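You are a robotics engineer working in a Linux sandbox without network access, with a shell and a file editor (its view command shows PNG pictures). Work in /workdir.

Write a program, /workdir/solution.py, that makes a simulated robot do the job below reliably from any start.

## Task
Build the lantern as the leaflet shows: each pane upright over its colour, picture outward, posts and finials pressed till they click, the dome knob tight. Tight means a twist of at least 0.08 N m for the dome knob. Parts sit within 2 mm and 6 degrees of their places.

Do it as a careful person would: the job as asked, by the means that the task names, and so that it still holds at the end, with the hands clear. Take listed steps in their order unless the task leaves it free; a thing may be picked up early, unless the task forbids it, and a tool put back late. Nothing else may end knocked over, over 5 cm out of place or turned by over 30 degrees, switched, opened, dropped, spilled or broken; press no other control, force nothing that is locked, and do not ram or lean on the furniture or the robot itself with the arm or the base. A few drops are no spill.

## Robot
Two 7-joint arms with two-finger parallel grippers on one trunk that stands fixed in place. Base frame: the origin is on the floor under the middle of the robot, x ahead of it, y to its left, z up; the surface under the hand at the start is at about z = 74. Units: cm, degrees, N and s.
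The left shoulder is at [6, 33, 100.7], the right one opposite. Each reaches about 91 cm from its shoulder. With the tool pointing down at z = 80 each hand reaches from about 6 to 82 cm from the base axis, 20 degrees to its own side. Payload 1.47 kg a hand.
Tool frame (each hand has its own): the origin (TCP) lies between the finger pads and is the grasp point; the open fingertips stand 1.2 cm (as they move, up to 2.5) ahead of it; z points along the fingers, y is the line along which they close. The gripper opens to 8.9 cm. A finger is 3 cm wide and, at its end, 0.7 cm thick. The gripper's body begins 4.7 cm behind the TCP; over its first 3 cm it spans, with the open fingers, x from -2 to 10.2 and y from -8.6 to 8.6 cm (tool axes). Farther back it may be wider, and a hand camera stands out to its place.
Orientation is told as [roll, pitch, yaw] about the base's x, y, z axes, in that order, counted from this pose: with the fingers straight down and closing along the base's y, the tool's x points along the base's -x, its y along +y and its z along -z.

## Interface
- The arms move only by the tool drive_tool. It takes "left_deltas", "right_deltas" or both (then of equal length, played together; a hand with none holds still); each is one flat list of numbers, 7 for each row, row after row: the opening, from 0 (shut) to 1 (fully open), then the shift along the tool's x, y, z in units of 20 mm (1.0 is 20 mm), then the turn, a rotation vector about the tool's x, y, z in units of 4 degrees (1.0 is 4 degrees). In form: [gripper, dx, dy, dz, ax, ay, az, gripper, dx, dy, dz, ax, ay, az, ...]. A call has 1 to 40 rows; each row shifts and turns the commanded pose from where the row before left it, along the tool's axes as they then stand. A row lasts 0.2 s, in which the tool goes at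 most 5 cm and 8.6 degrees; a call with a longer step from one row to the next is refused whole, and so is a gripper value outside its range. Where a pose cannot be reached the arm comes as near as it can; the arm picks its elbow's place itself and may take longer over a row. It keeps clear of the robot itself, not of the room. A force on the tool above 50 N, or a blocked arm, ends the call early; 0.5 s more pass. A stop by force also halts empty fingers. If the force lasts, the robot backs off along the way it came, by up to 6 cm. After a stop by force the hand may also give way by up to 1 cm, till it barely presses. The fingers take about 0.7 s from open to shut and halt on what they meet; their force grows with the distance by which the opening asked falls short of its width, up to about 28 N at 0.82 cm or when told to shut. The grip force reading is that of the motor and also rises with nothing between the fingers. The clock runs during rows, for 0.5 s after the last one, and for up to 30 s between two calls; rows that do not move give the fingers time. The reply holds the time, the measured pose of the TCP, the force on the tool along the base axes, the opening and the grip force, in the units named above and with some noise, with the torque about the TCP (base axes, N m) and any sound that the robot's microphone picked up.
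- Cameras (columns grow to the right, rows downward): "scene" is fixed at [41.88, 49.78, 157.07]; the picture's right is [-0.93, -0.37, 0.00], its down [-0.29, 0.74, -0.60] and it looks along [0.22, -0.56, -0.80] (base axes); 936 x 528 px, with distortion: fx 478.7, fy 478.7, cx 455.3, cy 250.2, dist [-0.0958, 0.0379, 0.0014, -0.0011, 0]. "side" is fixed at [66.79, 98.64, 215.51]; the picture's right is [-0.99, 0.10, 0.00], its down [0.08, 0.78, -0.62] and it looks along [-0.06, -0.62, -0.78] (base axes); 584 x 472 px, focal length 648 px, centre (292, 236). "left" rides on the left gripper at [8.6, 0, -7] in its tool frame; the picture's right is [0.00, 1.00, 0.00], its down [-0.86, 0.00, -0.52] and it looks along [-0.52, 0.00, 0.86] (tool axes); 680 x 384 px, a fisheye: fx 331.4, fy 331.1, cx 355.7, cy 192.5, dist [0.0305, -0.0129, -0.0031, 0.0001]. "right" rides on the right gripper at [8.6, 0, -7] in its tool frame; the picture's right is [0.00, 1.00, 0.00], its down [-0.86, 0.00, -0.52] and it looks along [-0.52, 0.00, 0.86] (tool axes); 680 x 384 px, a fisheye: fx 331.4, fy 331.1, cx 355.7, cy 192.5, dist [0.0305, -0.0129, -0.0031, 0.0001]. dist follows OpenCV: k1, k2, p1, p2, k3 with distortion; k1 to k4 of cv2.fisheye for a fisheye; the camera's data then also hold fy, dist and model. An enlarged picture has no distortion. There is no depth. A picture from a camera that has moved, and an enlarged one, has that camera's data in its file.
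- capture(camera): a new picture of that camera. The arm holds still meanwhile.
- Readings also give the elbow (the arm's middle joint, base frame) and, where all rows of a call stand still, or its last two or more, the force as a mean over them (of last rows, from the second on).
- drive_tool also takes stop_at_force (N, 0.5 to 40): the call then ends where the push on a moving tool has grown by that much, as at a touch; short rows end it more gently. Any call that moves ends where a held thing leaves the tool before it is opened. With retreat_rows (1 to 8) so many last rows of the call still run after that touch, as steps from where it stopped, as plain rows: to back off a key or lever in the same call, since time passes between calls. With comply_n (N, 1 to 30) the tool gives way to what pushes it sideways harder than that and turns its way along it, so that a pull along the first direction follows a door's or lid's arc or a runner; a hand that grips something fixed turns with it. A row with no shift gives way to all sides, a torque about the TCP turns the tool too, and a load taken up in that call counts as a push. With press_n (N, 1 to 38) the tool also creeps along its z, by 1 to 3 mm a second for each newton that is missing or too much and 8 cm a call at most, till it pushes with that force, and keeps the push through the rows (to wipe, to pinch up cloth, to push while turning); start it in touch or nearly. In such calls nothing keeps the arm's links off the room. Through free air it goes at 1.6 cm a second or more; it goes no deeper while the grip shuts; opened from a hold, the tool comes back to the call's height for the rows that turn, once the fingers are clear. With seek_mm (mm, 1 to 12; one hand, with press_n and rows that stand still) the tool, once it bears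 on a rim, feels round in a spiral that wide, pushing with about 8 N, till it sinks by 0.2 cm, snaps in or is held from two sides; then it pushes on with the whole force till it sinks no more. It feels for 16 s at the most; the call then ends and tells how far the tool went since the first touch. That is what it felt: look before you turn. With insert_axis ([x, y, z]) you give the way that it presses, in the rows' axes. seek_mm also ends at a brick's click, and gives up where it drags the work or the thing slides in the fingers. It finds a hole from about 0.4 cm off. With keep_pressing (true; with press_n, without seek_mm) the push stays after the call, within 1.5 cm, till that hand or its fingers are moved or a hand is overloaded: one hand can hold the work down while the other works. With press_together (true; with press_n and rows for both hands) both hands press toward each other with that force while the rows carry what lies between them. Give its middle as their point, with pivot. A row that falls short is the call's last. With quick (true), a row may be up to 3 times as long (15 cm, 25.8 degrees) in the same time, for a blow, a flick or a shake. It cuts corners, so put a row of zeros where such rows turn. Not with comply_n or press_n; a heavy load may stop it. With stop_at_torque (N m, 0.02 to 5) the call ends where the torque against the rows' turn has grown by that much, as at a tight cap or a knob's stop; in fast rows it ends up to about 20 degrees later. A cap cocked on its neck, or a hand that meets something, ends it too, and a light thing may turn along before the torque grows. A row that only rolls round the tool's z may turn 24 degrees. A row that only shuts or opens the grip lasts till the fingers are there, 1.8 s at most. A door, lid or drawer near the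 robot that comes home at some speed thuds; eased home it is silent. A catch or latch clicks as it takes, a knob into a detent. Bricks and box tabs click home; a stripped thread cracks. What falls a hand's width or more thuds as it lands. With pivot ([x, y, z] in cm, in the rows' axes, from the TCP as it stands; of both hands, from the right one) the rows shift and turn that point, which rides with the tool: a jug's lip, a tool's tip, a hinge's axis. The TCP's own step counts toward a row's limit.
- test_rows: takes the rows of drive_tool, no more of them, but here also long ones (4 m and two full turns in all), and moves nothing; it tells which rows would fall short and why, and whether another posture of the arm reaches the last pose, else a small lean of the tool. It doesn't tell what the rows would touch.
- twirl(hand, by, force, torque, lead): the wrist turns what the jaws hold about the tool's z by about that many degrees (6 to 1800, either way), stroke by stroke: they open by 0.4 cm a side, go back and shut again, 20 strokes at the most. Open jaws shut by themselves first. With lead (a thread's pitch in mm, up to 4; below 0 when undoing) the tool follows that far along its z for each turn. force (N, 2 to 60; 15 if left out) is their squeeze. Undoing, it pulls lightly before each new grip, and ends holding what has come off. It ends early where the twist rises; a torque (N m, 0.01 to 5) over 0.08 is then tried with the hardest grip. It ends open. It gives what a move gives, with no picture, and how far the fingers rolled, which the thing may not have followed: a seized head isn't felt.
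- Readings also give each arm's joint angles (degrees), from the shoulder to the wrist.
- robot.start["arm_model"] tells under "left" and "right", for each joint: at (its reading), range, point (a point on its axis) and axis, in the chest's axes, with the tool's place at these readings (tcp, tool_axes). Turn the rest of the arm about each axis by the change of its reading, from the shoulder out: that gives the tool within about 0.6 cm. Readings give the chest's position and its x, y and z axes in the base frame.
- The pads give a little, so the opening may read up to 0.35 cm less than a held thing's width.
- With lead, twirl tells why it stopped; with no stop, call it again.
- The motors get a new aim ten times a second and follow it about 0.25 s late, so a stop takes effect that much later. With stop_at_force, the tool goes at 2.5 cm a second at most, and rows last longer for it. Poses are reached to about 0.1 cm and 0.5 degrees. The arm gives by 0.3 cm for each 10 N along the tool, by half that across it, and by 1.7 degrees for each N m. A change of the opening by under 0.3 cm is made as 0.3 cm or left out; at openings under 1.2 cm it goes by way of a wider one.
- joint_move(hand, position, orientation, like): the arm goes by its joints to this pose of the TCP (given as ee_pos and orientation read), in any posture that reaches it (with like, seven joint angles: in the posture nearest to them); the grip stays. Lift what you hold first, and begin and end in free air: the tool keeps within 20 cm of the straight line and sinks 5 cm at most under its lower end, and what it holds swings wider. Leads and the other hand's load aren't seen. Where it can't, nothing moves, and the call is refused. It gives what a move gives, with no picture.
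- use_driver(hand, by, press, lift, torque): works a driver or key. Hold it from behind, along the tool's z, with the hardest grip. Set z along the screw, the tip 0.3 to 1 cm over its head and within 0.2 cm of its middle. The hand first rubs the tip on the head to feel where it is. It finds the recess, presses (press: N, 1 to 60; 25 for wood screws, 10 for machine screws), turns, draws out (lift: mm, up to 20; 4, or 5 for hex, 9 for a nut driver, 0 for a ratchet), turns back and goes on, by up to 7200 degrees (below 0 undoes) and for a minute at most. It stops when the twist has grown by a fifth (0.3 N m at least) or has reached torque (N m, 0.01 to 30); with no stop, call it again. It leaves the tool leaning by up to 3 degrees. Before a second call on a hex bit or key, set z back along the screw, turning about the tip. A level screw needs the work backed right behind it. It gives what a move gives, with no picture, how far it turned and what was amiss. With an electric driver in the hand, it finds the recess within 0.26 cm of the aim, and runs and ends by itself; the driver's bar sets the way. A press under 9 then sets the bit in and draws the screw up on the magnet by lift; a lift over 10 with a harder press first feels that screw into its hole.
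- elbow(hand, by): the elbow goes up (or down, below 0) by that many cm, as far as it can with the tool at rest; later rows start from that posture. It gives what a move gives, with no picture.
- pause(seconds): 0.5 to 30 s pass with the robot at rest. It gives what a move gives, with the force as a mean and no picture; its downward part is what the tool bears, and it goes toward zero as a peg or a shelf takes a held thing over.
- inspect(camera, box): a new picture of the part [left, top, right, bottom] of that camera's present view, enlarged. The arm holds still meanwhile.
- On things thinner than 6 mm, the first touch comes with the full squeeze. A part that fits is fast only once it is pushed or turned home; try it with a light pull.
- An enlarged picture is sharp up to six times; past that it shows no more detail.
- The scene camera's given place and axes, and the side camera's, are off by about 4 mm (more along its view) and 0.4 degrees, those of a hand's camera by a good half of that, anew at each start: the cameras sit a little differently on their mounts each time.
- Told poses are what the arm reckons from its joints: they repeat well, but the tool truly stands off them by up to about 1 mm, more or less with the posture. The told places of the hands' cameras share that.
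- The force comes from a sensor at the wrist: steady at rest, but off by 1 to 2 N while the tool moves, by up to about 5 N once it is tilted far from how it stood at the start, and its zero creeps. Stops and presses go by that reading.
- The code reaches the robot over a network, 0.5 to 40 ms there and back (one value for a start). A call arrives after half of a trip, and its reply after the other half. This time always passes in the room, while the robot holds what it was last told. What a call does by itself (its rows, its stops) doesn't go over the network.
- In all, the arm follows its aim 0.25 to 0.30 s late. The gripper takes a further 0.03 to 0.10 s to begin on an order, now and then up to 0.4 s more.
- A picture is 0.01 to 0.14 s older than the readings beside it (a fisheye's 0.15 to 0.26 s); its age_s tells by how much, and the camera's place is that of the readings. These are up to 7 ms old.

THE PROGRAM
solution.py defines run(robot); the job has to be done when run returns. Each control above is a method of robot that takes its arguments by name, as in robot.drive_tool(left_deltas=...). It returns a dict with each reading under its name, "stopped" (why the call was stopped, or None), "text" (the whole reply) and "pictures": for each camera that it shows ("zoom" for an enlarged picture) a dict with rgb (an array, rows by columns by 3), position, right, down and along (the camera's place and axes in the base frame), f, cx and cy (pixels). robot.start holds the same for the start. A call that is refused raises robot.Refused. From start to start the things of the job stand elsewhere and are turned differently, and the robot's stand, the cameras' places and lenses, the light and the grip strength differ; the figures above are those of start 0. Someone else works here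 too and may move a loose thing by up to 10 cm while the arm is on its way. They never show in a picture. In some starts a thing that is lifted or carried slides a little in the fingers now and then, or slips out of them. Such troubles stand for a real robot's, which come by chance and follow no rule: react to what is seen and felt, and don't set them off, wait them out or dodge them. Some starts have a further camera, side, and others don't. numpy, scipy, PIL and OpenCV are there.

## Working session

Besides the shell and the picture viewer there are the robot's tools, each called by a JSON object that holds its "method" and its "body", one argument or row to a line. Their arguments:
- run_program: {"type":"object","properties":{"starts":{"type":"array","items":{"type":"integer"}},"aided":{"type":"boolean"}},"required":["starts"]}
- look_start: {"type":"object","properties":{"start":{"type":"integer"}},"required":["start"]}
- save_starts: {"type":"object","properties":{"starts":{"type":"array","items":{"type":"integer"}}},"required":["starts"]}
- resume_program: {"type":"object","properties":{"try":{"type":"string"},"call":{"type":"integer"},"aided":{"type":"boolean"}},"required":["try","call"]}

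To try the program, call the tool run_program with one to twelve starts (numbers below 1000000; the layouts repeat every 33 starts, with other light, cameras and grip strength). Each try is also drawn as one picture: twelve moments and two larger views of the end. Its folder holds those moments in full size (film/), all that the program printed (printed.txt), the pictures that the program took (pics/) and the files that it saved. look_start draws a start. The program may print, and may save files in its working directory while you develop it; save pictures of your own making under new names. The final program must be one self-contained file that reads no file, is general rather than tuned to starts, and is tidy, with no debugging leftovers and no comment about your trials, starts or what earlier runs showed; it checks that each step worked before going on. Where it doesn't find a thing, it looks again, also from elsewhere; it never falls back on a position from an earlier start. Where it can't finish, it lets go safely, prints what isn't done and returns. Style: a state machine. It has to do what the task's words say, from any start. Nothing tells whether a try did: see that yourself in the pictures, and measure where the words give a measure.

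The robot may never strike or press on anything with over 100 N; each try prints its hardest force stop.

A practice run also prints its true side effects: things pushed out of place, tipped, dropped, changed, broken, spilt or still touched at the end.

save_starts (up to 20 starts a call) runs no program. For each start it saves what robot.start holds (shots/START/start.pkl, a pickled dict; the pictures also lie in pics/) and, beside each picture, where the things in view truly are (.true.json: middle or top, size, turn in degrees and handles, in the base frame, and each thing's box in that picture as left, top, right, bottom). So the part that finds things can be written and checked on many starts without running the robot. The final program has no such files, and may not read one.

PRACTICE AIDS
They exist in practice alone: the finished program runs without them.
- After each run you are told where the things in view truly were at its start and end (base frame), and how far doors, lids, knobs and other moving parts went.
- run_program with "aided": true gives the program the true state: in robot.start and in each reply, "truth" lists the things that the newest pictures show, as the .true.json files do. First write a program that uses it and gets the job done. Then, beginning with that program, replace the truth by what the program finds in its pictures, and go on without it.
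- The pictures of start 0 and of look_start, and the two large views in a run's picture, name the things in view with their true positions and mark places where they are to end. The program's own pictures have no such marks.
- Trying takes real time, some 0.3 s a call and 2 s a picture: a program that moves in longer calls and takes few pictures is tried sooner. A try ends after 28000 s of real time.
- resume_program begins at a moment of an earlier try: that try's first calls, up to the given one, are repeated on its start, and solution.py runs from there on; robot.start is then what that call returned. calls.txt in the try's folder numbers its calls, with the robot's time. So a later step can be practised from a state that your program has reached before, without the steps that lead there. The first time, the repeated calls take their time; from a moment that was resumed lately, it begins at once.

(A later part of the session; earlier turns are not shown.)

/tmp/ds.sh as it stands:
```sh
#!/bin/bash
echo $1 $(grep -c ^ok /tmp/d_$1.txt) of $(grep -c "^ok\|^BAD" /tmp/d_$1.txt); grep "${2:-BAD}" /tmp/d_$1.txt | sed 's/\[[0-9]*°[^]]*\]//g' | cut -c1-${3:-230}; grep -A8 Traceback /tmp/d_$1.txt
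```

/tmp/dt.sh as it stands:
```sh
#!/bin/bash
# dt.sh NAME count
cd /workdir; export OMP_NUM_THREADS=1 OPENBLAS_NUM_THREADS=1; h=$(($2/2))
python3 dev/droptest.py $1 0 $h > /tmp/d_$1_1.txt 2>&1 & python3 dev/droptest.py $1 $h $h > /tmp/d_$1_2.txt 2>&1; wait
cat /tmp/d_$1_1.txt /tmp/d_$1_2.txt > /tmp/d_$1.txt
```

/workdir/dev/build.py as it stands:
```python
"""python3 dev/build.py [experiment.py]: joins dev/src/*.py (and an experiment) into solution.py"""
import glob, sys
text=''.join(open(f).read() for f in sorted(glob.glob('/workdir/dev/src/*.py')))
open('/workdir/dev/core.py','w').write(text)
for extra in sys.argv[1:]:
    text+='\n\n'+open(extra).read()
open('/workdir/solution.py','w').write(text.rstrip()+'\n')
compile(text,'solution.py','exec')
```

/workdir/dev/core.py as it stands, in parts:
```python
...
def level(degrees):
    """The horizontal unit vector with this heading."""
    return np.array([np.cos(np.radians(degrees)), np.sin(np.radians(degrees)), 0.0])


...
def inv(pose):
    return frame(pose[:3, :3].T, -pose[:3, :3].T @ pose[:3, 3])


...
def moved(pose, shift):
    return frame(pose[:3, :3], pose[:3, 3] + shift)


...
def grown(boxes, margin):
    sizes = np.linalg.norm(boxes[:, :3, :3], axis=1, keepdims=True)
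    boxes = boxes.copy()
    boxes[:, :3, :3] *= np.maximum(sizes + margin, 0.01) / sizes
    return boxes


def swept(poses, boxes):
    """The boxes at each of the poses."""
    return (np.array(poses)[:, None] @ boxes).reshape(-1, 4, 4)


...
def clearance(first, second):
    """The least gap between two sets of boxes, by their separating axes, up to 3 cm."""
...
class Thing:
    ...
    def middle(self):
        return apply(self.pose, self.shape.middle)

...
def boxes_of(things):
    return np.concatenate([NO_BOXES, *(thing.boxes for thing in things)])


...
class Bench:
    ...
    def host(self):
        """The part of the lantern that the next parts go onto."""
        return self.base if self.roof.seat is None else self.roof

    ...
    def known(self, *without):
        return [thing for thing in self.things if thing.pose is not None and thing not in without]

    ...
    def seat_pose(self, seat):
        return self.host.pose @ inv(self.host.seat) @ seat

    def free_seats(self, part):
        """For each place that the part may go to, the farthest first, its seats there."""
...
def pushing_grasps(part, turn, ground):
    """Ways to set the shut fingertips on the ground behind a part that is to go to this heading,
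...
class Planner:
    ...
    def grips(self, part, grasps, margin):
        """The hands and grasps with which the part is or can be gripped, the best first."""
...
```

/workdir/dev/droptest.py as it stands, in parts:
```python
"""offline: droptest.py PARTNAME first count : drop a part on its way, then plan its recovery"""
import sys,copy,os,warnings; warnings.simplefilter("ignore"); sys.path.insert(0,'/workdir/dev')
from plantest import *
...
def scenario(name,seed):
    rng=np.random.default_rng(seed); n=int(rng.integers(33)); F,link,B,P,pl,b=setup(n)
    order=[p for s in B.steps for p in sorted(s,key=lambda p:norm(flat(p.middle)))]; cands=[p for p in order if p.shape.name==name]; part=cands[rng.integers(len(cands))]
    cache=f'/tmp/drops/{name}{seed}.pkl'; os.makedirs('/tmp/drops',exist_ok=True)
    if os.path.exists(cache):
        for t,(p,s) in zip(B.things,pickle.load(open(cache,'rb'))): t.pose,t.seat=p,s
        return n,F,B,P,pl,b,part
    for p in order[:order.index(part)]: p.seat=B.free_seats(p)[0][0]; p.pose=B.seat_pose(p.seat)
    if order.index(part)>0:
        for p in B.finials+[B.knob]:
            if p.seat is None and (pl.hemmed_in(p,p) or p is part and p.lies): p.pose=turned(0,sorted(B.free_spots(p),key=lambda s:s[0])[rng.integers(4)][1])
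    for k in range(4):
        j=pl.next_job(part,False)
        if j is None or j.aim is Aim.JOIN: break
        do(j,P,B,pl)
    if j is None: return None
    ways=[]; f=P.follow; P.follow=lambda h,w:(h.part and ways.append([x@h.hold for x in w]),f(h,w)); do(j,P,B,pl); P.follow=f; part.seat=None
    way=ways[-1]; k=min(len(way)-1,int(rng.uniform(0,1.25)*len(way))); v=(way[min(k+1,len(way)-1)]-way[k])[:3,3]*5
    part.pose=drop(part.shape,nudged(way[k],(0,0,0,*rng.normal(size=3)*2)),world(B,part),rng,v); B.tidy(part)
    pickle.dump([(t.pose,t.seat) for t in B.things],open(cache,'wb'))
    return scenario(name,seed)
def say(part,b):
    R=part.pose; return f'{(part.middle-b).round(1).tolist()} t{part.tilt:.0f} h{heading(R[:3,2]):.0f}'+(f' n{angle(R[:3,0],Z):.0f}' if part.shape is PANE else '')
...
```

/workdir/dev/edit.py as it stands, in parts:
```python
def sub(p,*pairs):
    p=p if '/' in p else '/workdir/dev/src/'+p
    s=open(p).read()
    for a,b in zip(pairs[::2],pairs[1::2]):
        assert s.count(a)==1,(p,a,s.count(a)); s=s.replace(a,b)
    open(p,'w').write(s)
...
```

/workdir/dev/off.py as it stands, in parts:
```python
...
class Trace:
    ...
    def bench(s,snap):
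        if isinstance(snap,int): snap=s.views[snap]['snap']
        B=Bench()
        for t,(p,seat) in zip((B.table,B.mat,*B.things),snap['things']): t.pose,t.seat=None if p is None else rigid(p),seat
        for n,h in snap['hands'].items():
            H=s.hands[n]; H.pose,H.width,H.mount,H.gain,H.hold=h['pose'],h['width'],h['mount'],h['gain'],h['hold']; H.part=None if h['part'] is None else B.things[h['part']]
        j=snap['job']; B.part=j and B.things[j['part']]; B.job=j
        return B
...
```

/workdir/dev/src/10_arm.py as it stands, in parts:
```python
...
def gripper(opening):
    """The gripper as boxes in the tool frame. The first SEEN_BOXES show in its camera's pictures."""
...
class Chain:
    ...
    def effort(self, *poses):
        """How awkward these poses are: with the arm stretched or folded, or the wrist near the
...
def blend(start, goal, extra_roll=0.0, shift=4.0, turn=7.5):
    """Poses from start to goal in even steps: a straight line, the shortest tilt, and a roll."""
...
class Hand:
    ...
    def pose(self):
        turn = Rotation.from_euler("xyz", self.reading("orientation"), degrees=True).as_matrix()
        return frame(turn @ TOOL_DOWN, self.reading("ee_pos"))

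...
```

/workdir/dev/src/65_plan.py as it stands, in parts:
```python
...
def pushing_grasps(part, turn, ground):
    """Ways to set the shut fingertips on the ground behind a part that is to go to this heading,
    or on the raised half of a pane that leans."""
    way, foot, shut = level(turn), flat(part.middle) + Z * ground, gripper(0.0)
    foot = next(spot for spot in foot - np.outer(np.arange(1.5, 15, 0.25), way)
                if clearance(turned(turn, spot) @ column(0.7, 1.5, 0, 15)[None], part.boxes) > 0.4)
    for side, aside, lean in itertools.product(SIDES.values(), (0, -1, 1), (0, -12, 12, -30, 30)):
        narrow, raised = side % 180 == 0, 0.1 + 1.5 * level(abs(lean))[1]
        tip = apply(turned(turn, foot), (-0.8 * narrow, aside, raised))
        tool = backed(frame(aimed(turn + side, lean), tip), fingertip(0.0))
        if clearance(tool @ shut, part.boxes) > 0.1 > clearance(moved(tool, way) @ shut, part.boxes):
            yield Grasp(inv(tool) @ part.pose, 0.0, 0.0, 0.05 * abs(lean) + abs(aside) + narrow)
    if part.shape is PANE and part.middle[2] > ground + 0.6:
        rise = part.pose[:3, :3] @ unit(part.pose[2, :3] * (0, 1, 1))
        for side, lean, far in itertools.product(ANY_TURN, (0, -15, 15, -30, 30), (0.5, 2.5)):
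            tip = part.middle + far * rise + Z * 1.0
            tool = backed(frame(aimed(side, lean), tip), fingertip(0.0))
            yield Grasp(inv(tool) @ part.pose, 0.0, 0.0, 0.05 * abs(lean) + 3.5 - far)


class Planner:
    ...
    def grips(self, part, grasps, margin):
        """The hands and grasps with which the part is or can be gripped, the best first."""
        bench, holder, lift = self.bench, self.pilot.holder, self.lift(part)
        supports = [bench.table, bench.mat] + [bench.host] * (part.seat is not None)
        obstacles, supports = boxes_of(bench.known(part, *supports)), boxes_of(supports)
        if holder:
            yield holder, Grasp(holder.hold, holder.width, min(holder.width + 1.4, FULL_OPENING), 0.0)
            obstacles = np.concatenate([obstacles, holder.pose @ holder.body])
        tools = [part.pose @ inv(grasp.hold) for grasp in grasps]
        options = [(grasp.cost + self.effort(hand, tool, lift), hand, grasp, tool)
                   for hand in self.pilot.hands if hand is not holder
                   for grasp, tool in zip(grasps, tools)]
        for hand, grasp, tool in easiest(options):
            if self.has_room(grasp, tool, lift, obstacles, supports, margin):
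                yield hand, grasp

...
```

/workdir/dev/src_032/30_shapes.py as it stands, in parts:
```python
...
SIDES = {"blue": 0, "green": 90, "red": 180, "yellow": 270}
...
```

```bash
cd /workdir; cat > /tmp/e1.py <<'EOF'
import sys; sys.path.insert(0,'/workdir/dev')
from edit import *
sub('65_plan.py','''        supports = [bench.table, bench.mat] + [bench.host] * (part.seat is not None)
''','''        on_lantern = part.seat is not None or (part.middle[2] > bench.host.middle[2]
                                               and clearance(part.boxes, bench.host.boxes) < 0.3)
        supports = [bench.table, bench.mat] + [bench.host] * on_lantern
''')
sub('/workdir/dev/droptest.py','p.seat=B.free_seats(p)[0][0]; p.pose=B.seat_pose(p.seat)','s=B.free_seats(p)[0][0]; p.pose=B.seat_pose(s); p.seat=s')
EOF
python3 /tmp/e1.py; sed -i 's/on_lantern = part.seat is not None or (part.middle\[2\] > bench.host.middle\[2\]/on_lantern = part.seat is not None or bool(part.middle[2] > bench.host.middle[2]/; s/^                                               and clearance(part.boxes, bench.host.boxes) < 0.3)/                                                   and clearance(part.boxes, bench.host.boxes) < 0.3)/' dev/src/65_plan.py; python3 dev/build.py; rm -f /tmp/drops/finial* /tmp/drops/dome*; time /tmp/dt.sh finial 40; /tmp/ds.sh finial; grep -E "\[[-0-9. ,]+, 1[0-9]\.[0-9]\]" /tmp/d_finial.txt | cut -c1-200
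```

```text
finial 36 of 40
BAD finial 3 L26 [64  1] m11 [12.8, 0.2, 0.8] t86 h19 | S:dome:R5s S:dome:R6s NONE 4s NONE 6s NONE 6s NONE 6s NONE 6s NONE 6s NONE 7s NONE 6s
BAD finial 11 L4 [54 -4] m11 [2.2, 7.1, 0.8] t86 h-179 | NONE 23s P:fini:L22s [4.1, 7.1, 0.9] t86 h-179 NONE 23s NONE 24s NONE 21s NONE 19s NONE 22s NONE 24s NONE 23s
BAD finial 22 L25 [59 -4] m12 [8.5, -0.1, 0.8] t86 h178 | NONE 13s NONE 14s NONE 15s NONE 15s NONE 15s NONE 15s NONE 14s NONE 16s
BAD finial 36 L12 [59  1] m11 [-4.1, 2.0, 13.5] t109 h-52 | S:dome:R10s NONE 9s S:dome:R11s NONE 13s NONE 14s NONE 14s NONE 15s NONE 15s NONE 15s NONE 15s
ok  finial 8 L23 [64 -9] m12 [4.6, -3.1, 13.4] t86 h126 | S:fini:R[11°/126>15°/-174 c6.3]6s [-13.5, 2.8, 0.8] t86 h-175 S:fini:R[6°/-175>69°/60 c2.8] J:fini:R[0°/150>0°/-0 c0.0]
ok  finial 10 L25 [59 -4] m14 [-4.8, -2.9, 13.4] t86 h118 | S:fini:L[43°/-6>45°/-2 c10.6]10s [-13.3, -2.4, 0.8] t86 h117 S:fini:R[11°/117>69°/75 c3.2] J:fini:R[0°/60>0°/30 c0.0]
ok  finial 13 L29 [64 -4] m14 [-4.8, -4.2, 13.5] t0 h-2 | J:fini:R[0°/0>0°/30 c0.0]
ok  finial 14 L4 [54 -4] m14 [-5.7, -3.5, 13.4] t86 h96 | S:fini:R[11°/96>69°/75 c3.1] J:fini:R[0°/-90>0°/30 c0.0]
ok  finial 28 L21 [59 -9] m14 [-2.7, -4.7, 13.4] t86 h-45 | S:fini:R[4°/-45>0°/15 c3.4]9s [-9.6, -14.8, 0.8] t86 h16 S:fini:R[4°/16>69°/75 c2.7] J:fini:R[0°/-0>0°/30 c0.0]
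ok  finial 31 L18 [49 -4] m14 [-4.1, -0.8, 13.4] t86 h171 | S:fini:R[4°/171>69°/75 c2.7] J:fini:R[0°/150>0°/30 c0.0]
ok  finial 33 L29 [64 -4] m12 [3.2, -4.7, 13.4] t86 h-153 | NONE 6s S:dome:R[0°/-158>69°/75 c0.3]7s P:fini:R[30°/-120>30°/-120 c2.5]7s [4.2, -3.2, 13.4] t86 h-152 S:fini:R[6°/118>10°/58 c5.6]5s [-13.6
ok  finial 35 L3 [54  1] m12 [3.3, -4.7, 13.4] t86 h-149 | S:fini:L[14°/-43>15°/-104 c7.9]9s [-3.4, 20.2, 0.8] t86 h150 S:fini:R[11°/150>69°/75 c3.2] J:fini:R[0°/150>0°/-0 c0.0]
BAD finial 36 L12 [59  1] m11 [-4.1, 2.0, 13.5] t109 h-52 | S:dome:R[0°/25>69°/75 c0.3]10s NONE 9s S:dome:R[0°/-0>0°/-60 c0.0]11s NONE 13s NONE 14s NONE 14s NONE 15s NONE 15s NONE 15s NONE 15s
real	8m17.878s
user	13m54.537s
sys	0m0.410s
```

```bash
cd /workdir; cat > /tmp/e1.py <<'EOF'
import sys; sys.path.insert(0,'/workdir/dev')
from edit import *
sub('65_plan.py','''    for side, aside, lean in itertools.product(SIDES.values(), (0, -1, 1), (0, -12, 12, -30, 30)):
''','''    leans = (0, -12, 12, -30, 30, -45, 45)
    for side, aside, lean in itertools.product(SIDES.values(), (0, -1, 1), leans):
''')
EOF
python3 /tmp/e1.py; python3 dev/build.py; export OMP_NUM_THREADS=1; (timeout 280 python3 dev/droptest.py finial 11,3, > /tmp/a1 2>&1 & timeout 280 python3 dev/droptest.py finial 22,36, > /tmp/a2 2>&1; wait); cut -c1-300 /tmp/a1 /tmp/a2; sed -n '/^FINIAL/,/^KNOB/p;/^BASE/,/^POST/p;/^ROOF/,/^FINIAL/p' dev/src/30_shapes.py | head -50
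```

```text
BAD finial 11 L4 [54 -4] m11 [2.2, 7.1, 0.8] t86 h-179 | NONE 27s P:fini:L[30°/90>30°/90 c2.5]26s [4.1, 7.1, 0.9] t86 h-179 NONE 25s NONE 25s NONE 25s NONE 24s NONE 24s NONE 24s NONE 23s
BAD finial 22 L25 [59 -4] m12 [8.5, -0.1, 0.8] t86 h178 | NONE 16s NONE 17s NONE 15s NONE 16s NONE 15s NONE 16s NONE 16s NONE 16s
BAD finial 36 L12 [59  1] m11 [-4.1, 2.0, 13.5] t109 h-52 | S:dome:R[0°/25>69°/75 c0.3]10s NONE 9s S:dome:R[0°/-0>0°/-60 c0.0]11s NONE 14s NONE 14s NONE 14s NONE 15s NONE 15s NONE 15s NONE 15s
0 of 2
BASE = Shape("base", [column(6.2, 6.2, 0.0, 2.0)],
             [marking(tint, rectangle(0.456, 3.5), turned(side) @ turned(0, (5.5, 0, 2.0)))
              for tint, side in SIDES.items()])

TEA_LIGHT_PROFILE = [(0.0, 1.9), (2.05, 1.9)]
TEA_LIGHT = Shape("tea light", [column(1.9, 1.9, 0.0, 2.05), column(0.5, 0.5, 2.05, 3.7)],
                  [revolved("pale", TEA_LIGHT_PROFILE)], 3.75,
                  solid("pale", (0.2, 1.7), (1.85, 1.7), (2.8, 0.2)), TEA_LIGHT_PROFILE)


def post_edges():
    """The outline of a post, without the ends of its grooves, and that of its tenon."""
    _, body = loft("gold", [rectangle(half, half, z) for z, half in ((0, 0.8), (9.85, 0.8), (10, 0.72))])
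    _, tenon = block("wood", 0.55, 0.55, -0.9, 0.0)
    return [("gold", body[np.abs(body[:, 0, :2]).min(1) > 0.3]), ("wood", tenon[tenon[:, 0, 2] < -0.1])]


POST = Shape("post", [column(0.8, 0.8, 0.0, 10.0), column(0.55, 0.55, -0.9, 0.0)], post_edges(), 1.6,
ROOF = Shape("roof", [column(6.2, 6.2, 0.8, 1.4), column(3.7, 3.7, 0.0, 0.8), column(3.0, 3.0, 1.4, 3.0),
                      column(1.7, 1.7, 3.0, 4.6), column(0.3, 0.3, 4.6, 5.6),
                      *(quarter @ turned(0, (CORNER, CORNER, 0)) @ column(0.25, 0.25, 1.4, 2.2)
                        for quarter in QUARTERS)],
             [block("red", 6.2, 6.2, 0.8, 1.4),
              *(marking("yellow", circle(0.25, sides=8), quarter @ turned(0, (4.66, y, 1.4)))
                for quarter in QUARTERS for y in (-1.82, 1.82))], 3.4,
             [Look([("red", 0.75, along_sides(rectangle(5.7, 5.7, 1.1), 6)),
                    ("red", 0.25, circle(1.3, 4.2, 8))])])

FINIAL_PROFILE = [(0.0, 0.78), (0.1, 0.85), (0.55, 0.85), (1.0, 0.85), (1.2, 0.9), (1.45, 0.84),
FINIAL_PROFILE = [(0.0, 0.78), (0.1, 0.85), (0.55, 0.85), (1.0, 0.85), (1.2, 0.9), (1.45, 0.84),
                  (1.7, 0.72), (1.95, 0.57), (2.22, 0.36), (2.45, 0.19), (2.68, 0.11), (2.8, 0.08)]
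FINIAL = Shape("finial", [column(0.85, 0.85, 0.0, 1.9), column(0.4, 0.4, 1.9, 2.8)],
               [revolved("gold", FINIAL_PROFILE)], 1.75,
               solid("gold", (0.15, 0.7), (1.3, 0.7), (2.3, 0.1)), FINIAL_PROFILE)

KNOB_PROFILE = [(0.0, 1.3), (0.1, 1.37), (1.5, 1.37), (1.75, 1.4), (2.05, 1.3), (2.5, 1.0),
```

```bash
cd /workdir; cat > /tmp/w4.py <<'EOF'
import sys; sys.path.insert(0,'/workdir/dev')
from droptest import *
for seed,sh in ((11,(1.9,0,0)),(22,(0,0,0)),(3,(0,0,0))):
    n,F,B,P,pl,b,part=scenario('finial',seed); part.pose=moved(part.pose,np.array(sh))
    print(seed,say(part,b),[(t.shape.name,(t.middle-b).round(0).tolist(),round(clearance(t.boxes,part.boxes),2)) for t in B.known(part) if clearance(grown(t.boxes,6),part.boxes)<2.9 and t.seat is None])
    things=boxes_of(B.known(part))
    for turn in range(0,360,45):
        way=blend(part.pose,moved(part.pose,4*level(turn)),shift=1.0)
        g=list(pushing_grasps(part,turn,74.8)); g2=[x for x in g if clearance(swept(way, inv(x.hold) @ gripper(0.0)), things) > 0.3]
        eff=[min(pl.effort(h,part.pose@inv(x.hold),1.5) for h in P.hands) for x in g2]
        print('  ',turn,round(clearance(swept(way,part.shape.boxes),things),2),len(g),len(g2),np.isfinite(eff).sum(),[len(list(pl.grips(part,g2,m))) for m in (0.8,0.1)])
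EOF
python3 /tmp/w4.py
```

```text
11 [4.1, 7.1, 0.8] t86 h-179 [('pane rack', [5.0, 22.0, 0.0], 2.73)]
   0 0.04 36 0 0 [0, 0]
   45 -0.1 48 0 0 [0, 0]
   90 -1.27 30 0 0 [0, 0]
   135 0.25 44 0 0 [0, 0]
   180 0.04 32 0 0 [0, 0]
   225 -1.77 44 0 0 [0, 0]
   270 -1.77 30 0 0 [0, 0]
   315 -1.38 46 0 0 [0, 0]
22 [8.5, -0.1, 0.8] t86 h178 []
   0 1.4 36 0 0 [0, 0]
   45 1.11 48 1 0 [0, 0]
   90 0.4 30 0 0 [0, 0]
   135 -1.59 44 0 0 [0, 0]
   180 -1.77 32 0 0 [0, 0]
   225 -1.59 44 1 0 [0, 0]
   270 0.4 26 0 0 [0, 0]
   315 1.11 48 0 0 [0, 0]
3 [12.8, 0.2, 0.8] t86 h19 [('leaflet', [34.0, 0.0, 13.0], 3.0)]
   0 3.0 44 2 2 [0, 0]
   45 3.0 44 1 0 [0, 0]
   90 3.0 36 24 0 [0, 0]
   135 2.52 42 1 0 [0, 0]
   180 1.35 42 20 0 [0, 0]
   225 2.52 44 1 0 [0, 0]
   270 3.0 34 24 0 [0, 0]
   315 3.0 42 1 0 [0, 0]
```

```bash
cd /workdir; cat > /tmp/e1.py <<'EOF'
import sys; sys.path.insert(0,'/workdir/dev')
from edit import *
sub('65_plan.py','''    leans = (0, -12, 12, -30, 30, -45, 45)
    for side, aside, lean in itertools.product(SIDES.values(), (0, -1, 1), leans):
''','''    leans = (0, -12, 12, -21, 21, -30, 30)
    for side, aside, lean in itertools.product(SIDES.values(), (0, -1, 1), leans):
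''')
EOF
python3 /tmp/e1.py; cat dev/exp/drop.py dev/exp/limit.py | cut -c1-240; df -h /workdir | tail -1; du -sh runs
```

```text
# practice only: lets go of parts on purpose, to exercise the recovery
PLANS=[{'tea light':(1,2),'post':(.5,1)},{'post':(.8,1)},{'post':(.8,1)},{'pane':(.8,1)},{'pane':(.8,1)},{'pane':(.8,1)},{'pane':(.8,1)},{'pane':(.6,1),'roof':(1,1)},
       {'roof':(1,2),'dome knob':(1,1)},{'finial':(.7,1),'dome knob':(1,1)},{'finial':(.7,1),'dome knob':(1,1)},{'tea light':(1,1),'roof':(1,1),'finial':(.5,1)}]
if os.path.exists('/tmp/slot/plans'): PLANS=eval(open('/tmp/slot/plans').read())
G.slot=0
for G.slot in range(100):
    try: os.mkdir(f'/tmp/slot/{G.slot}'); break
    except FileExistsError: pass
    except OSError: G.slot=int(time.time()*1000)%12; break
G.plan=PLANS[G.slot%len(PLANS)]; G.dice=np.random.default_rng(int(time.time()*1000)%100000); G.dropped=collections.Counter()
log('SLOT',G.slot,G.plan)
_follow2=Pilot.follow
def follow(p,h,way):
    part=h.part
    if part and G.state=='join' and part.shape.name in G.plan:
        chance,times=G.plan[part.shape.name]
        if G.dropped[part]<times:
            G.dropped[part]+=1
            if G.dice.random()<chance:
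                k=int(len(way)*G.dice.uniform(0.25 if G.dice.random()<.6 else .7,1.0)); poses=[h.pose,*way,*way[-1:]*3][:k+3]
                h.parked=False
                if len(poses)>40: h.drive(poses[1:-30],rest=0); poses=poses[-31:]
                (key,rows),=h.rows(poses).items()
                for j in (-14,-7): rows[j]=min(1,(h.width+1.0)/8.9)
                h.part=None; h.link.call('drive_tool',**{key:rows}); part.pose=h.pose@h.hold
                log(f'DROP {part.shape.name} row {k}/{len(way)}',(part.middle-p.bench.base.pose[:3,3]).round(1))
                h.opening=0.0; h.drive([],rest=3)
                raise Trouble(f'the {part.shape.name} slipped out of the fingers')
    _follow2(p,h,way)
Pilot.follow=follow
def _stop(b,name):
    if name!='choose' and name!='recover': return False
    later=[p for s in b.bench.steps for p in s if p.seat is None or not p.fast]
    return b.failures>=5 or time.time()-G.t0>4200 or not any(p.shape.name in G.plan for p in later)
G.stop=_stop
G.stop=lambda b,name: b.failures>=5
/dev/vda        252G  4.2G   77G   6% /
2.5G	runs
```

```bash
cd /workdir; rm -rf /tmp/slot; mkdir -p /tmp/slot; chmod 777 /tmp/slot; echo "[{'post':(.7,1)},{'post':(.7,1)},{'post':(.7,1)},{'post':(.7,1)},{'pane':(.7,1)},{'pane':(.7,1)},{'pane':(.7,1)},{'pane':(.7,1)},{'pane':(.7,1)},{'pane':(.7,1)},{'pane':(.5,1),'roof':(1,1)},{'post':(.4,1),'roof':(1,1)}]" > /tmp/slot/plans; chmod 666 /tmp/slot/plans; python3 dev/build.py dev/exp/trace.py dev/exp/drop.py; rm -rf dev/src_033; cp -r dev/src dev/src_033
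```

```text
(no output)
```

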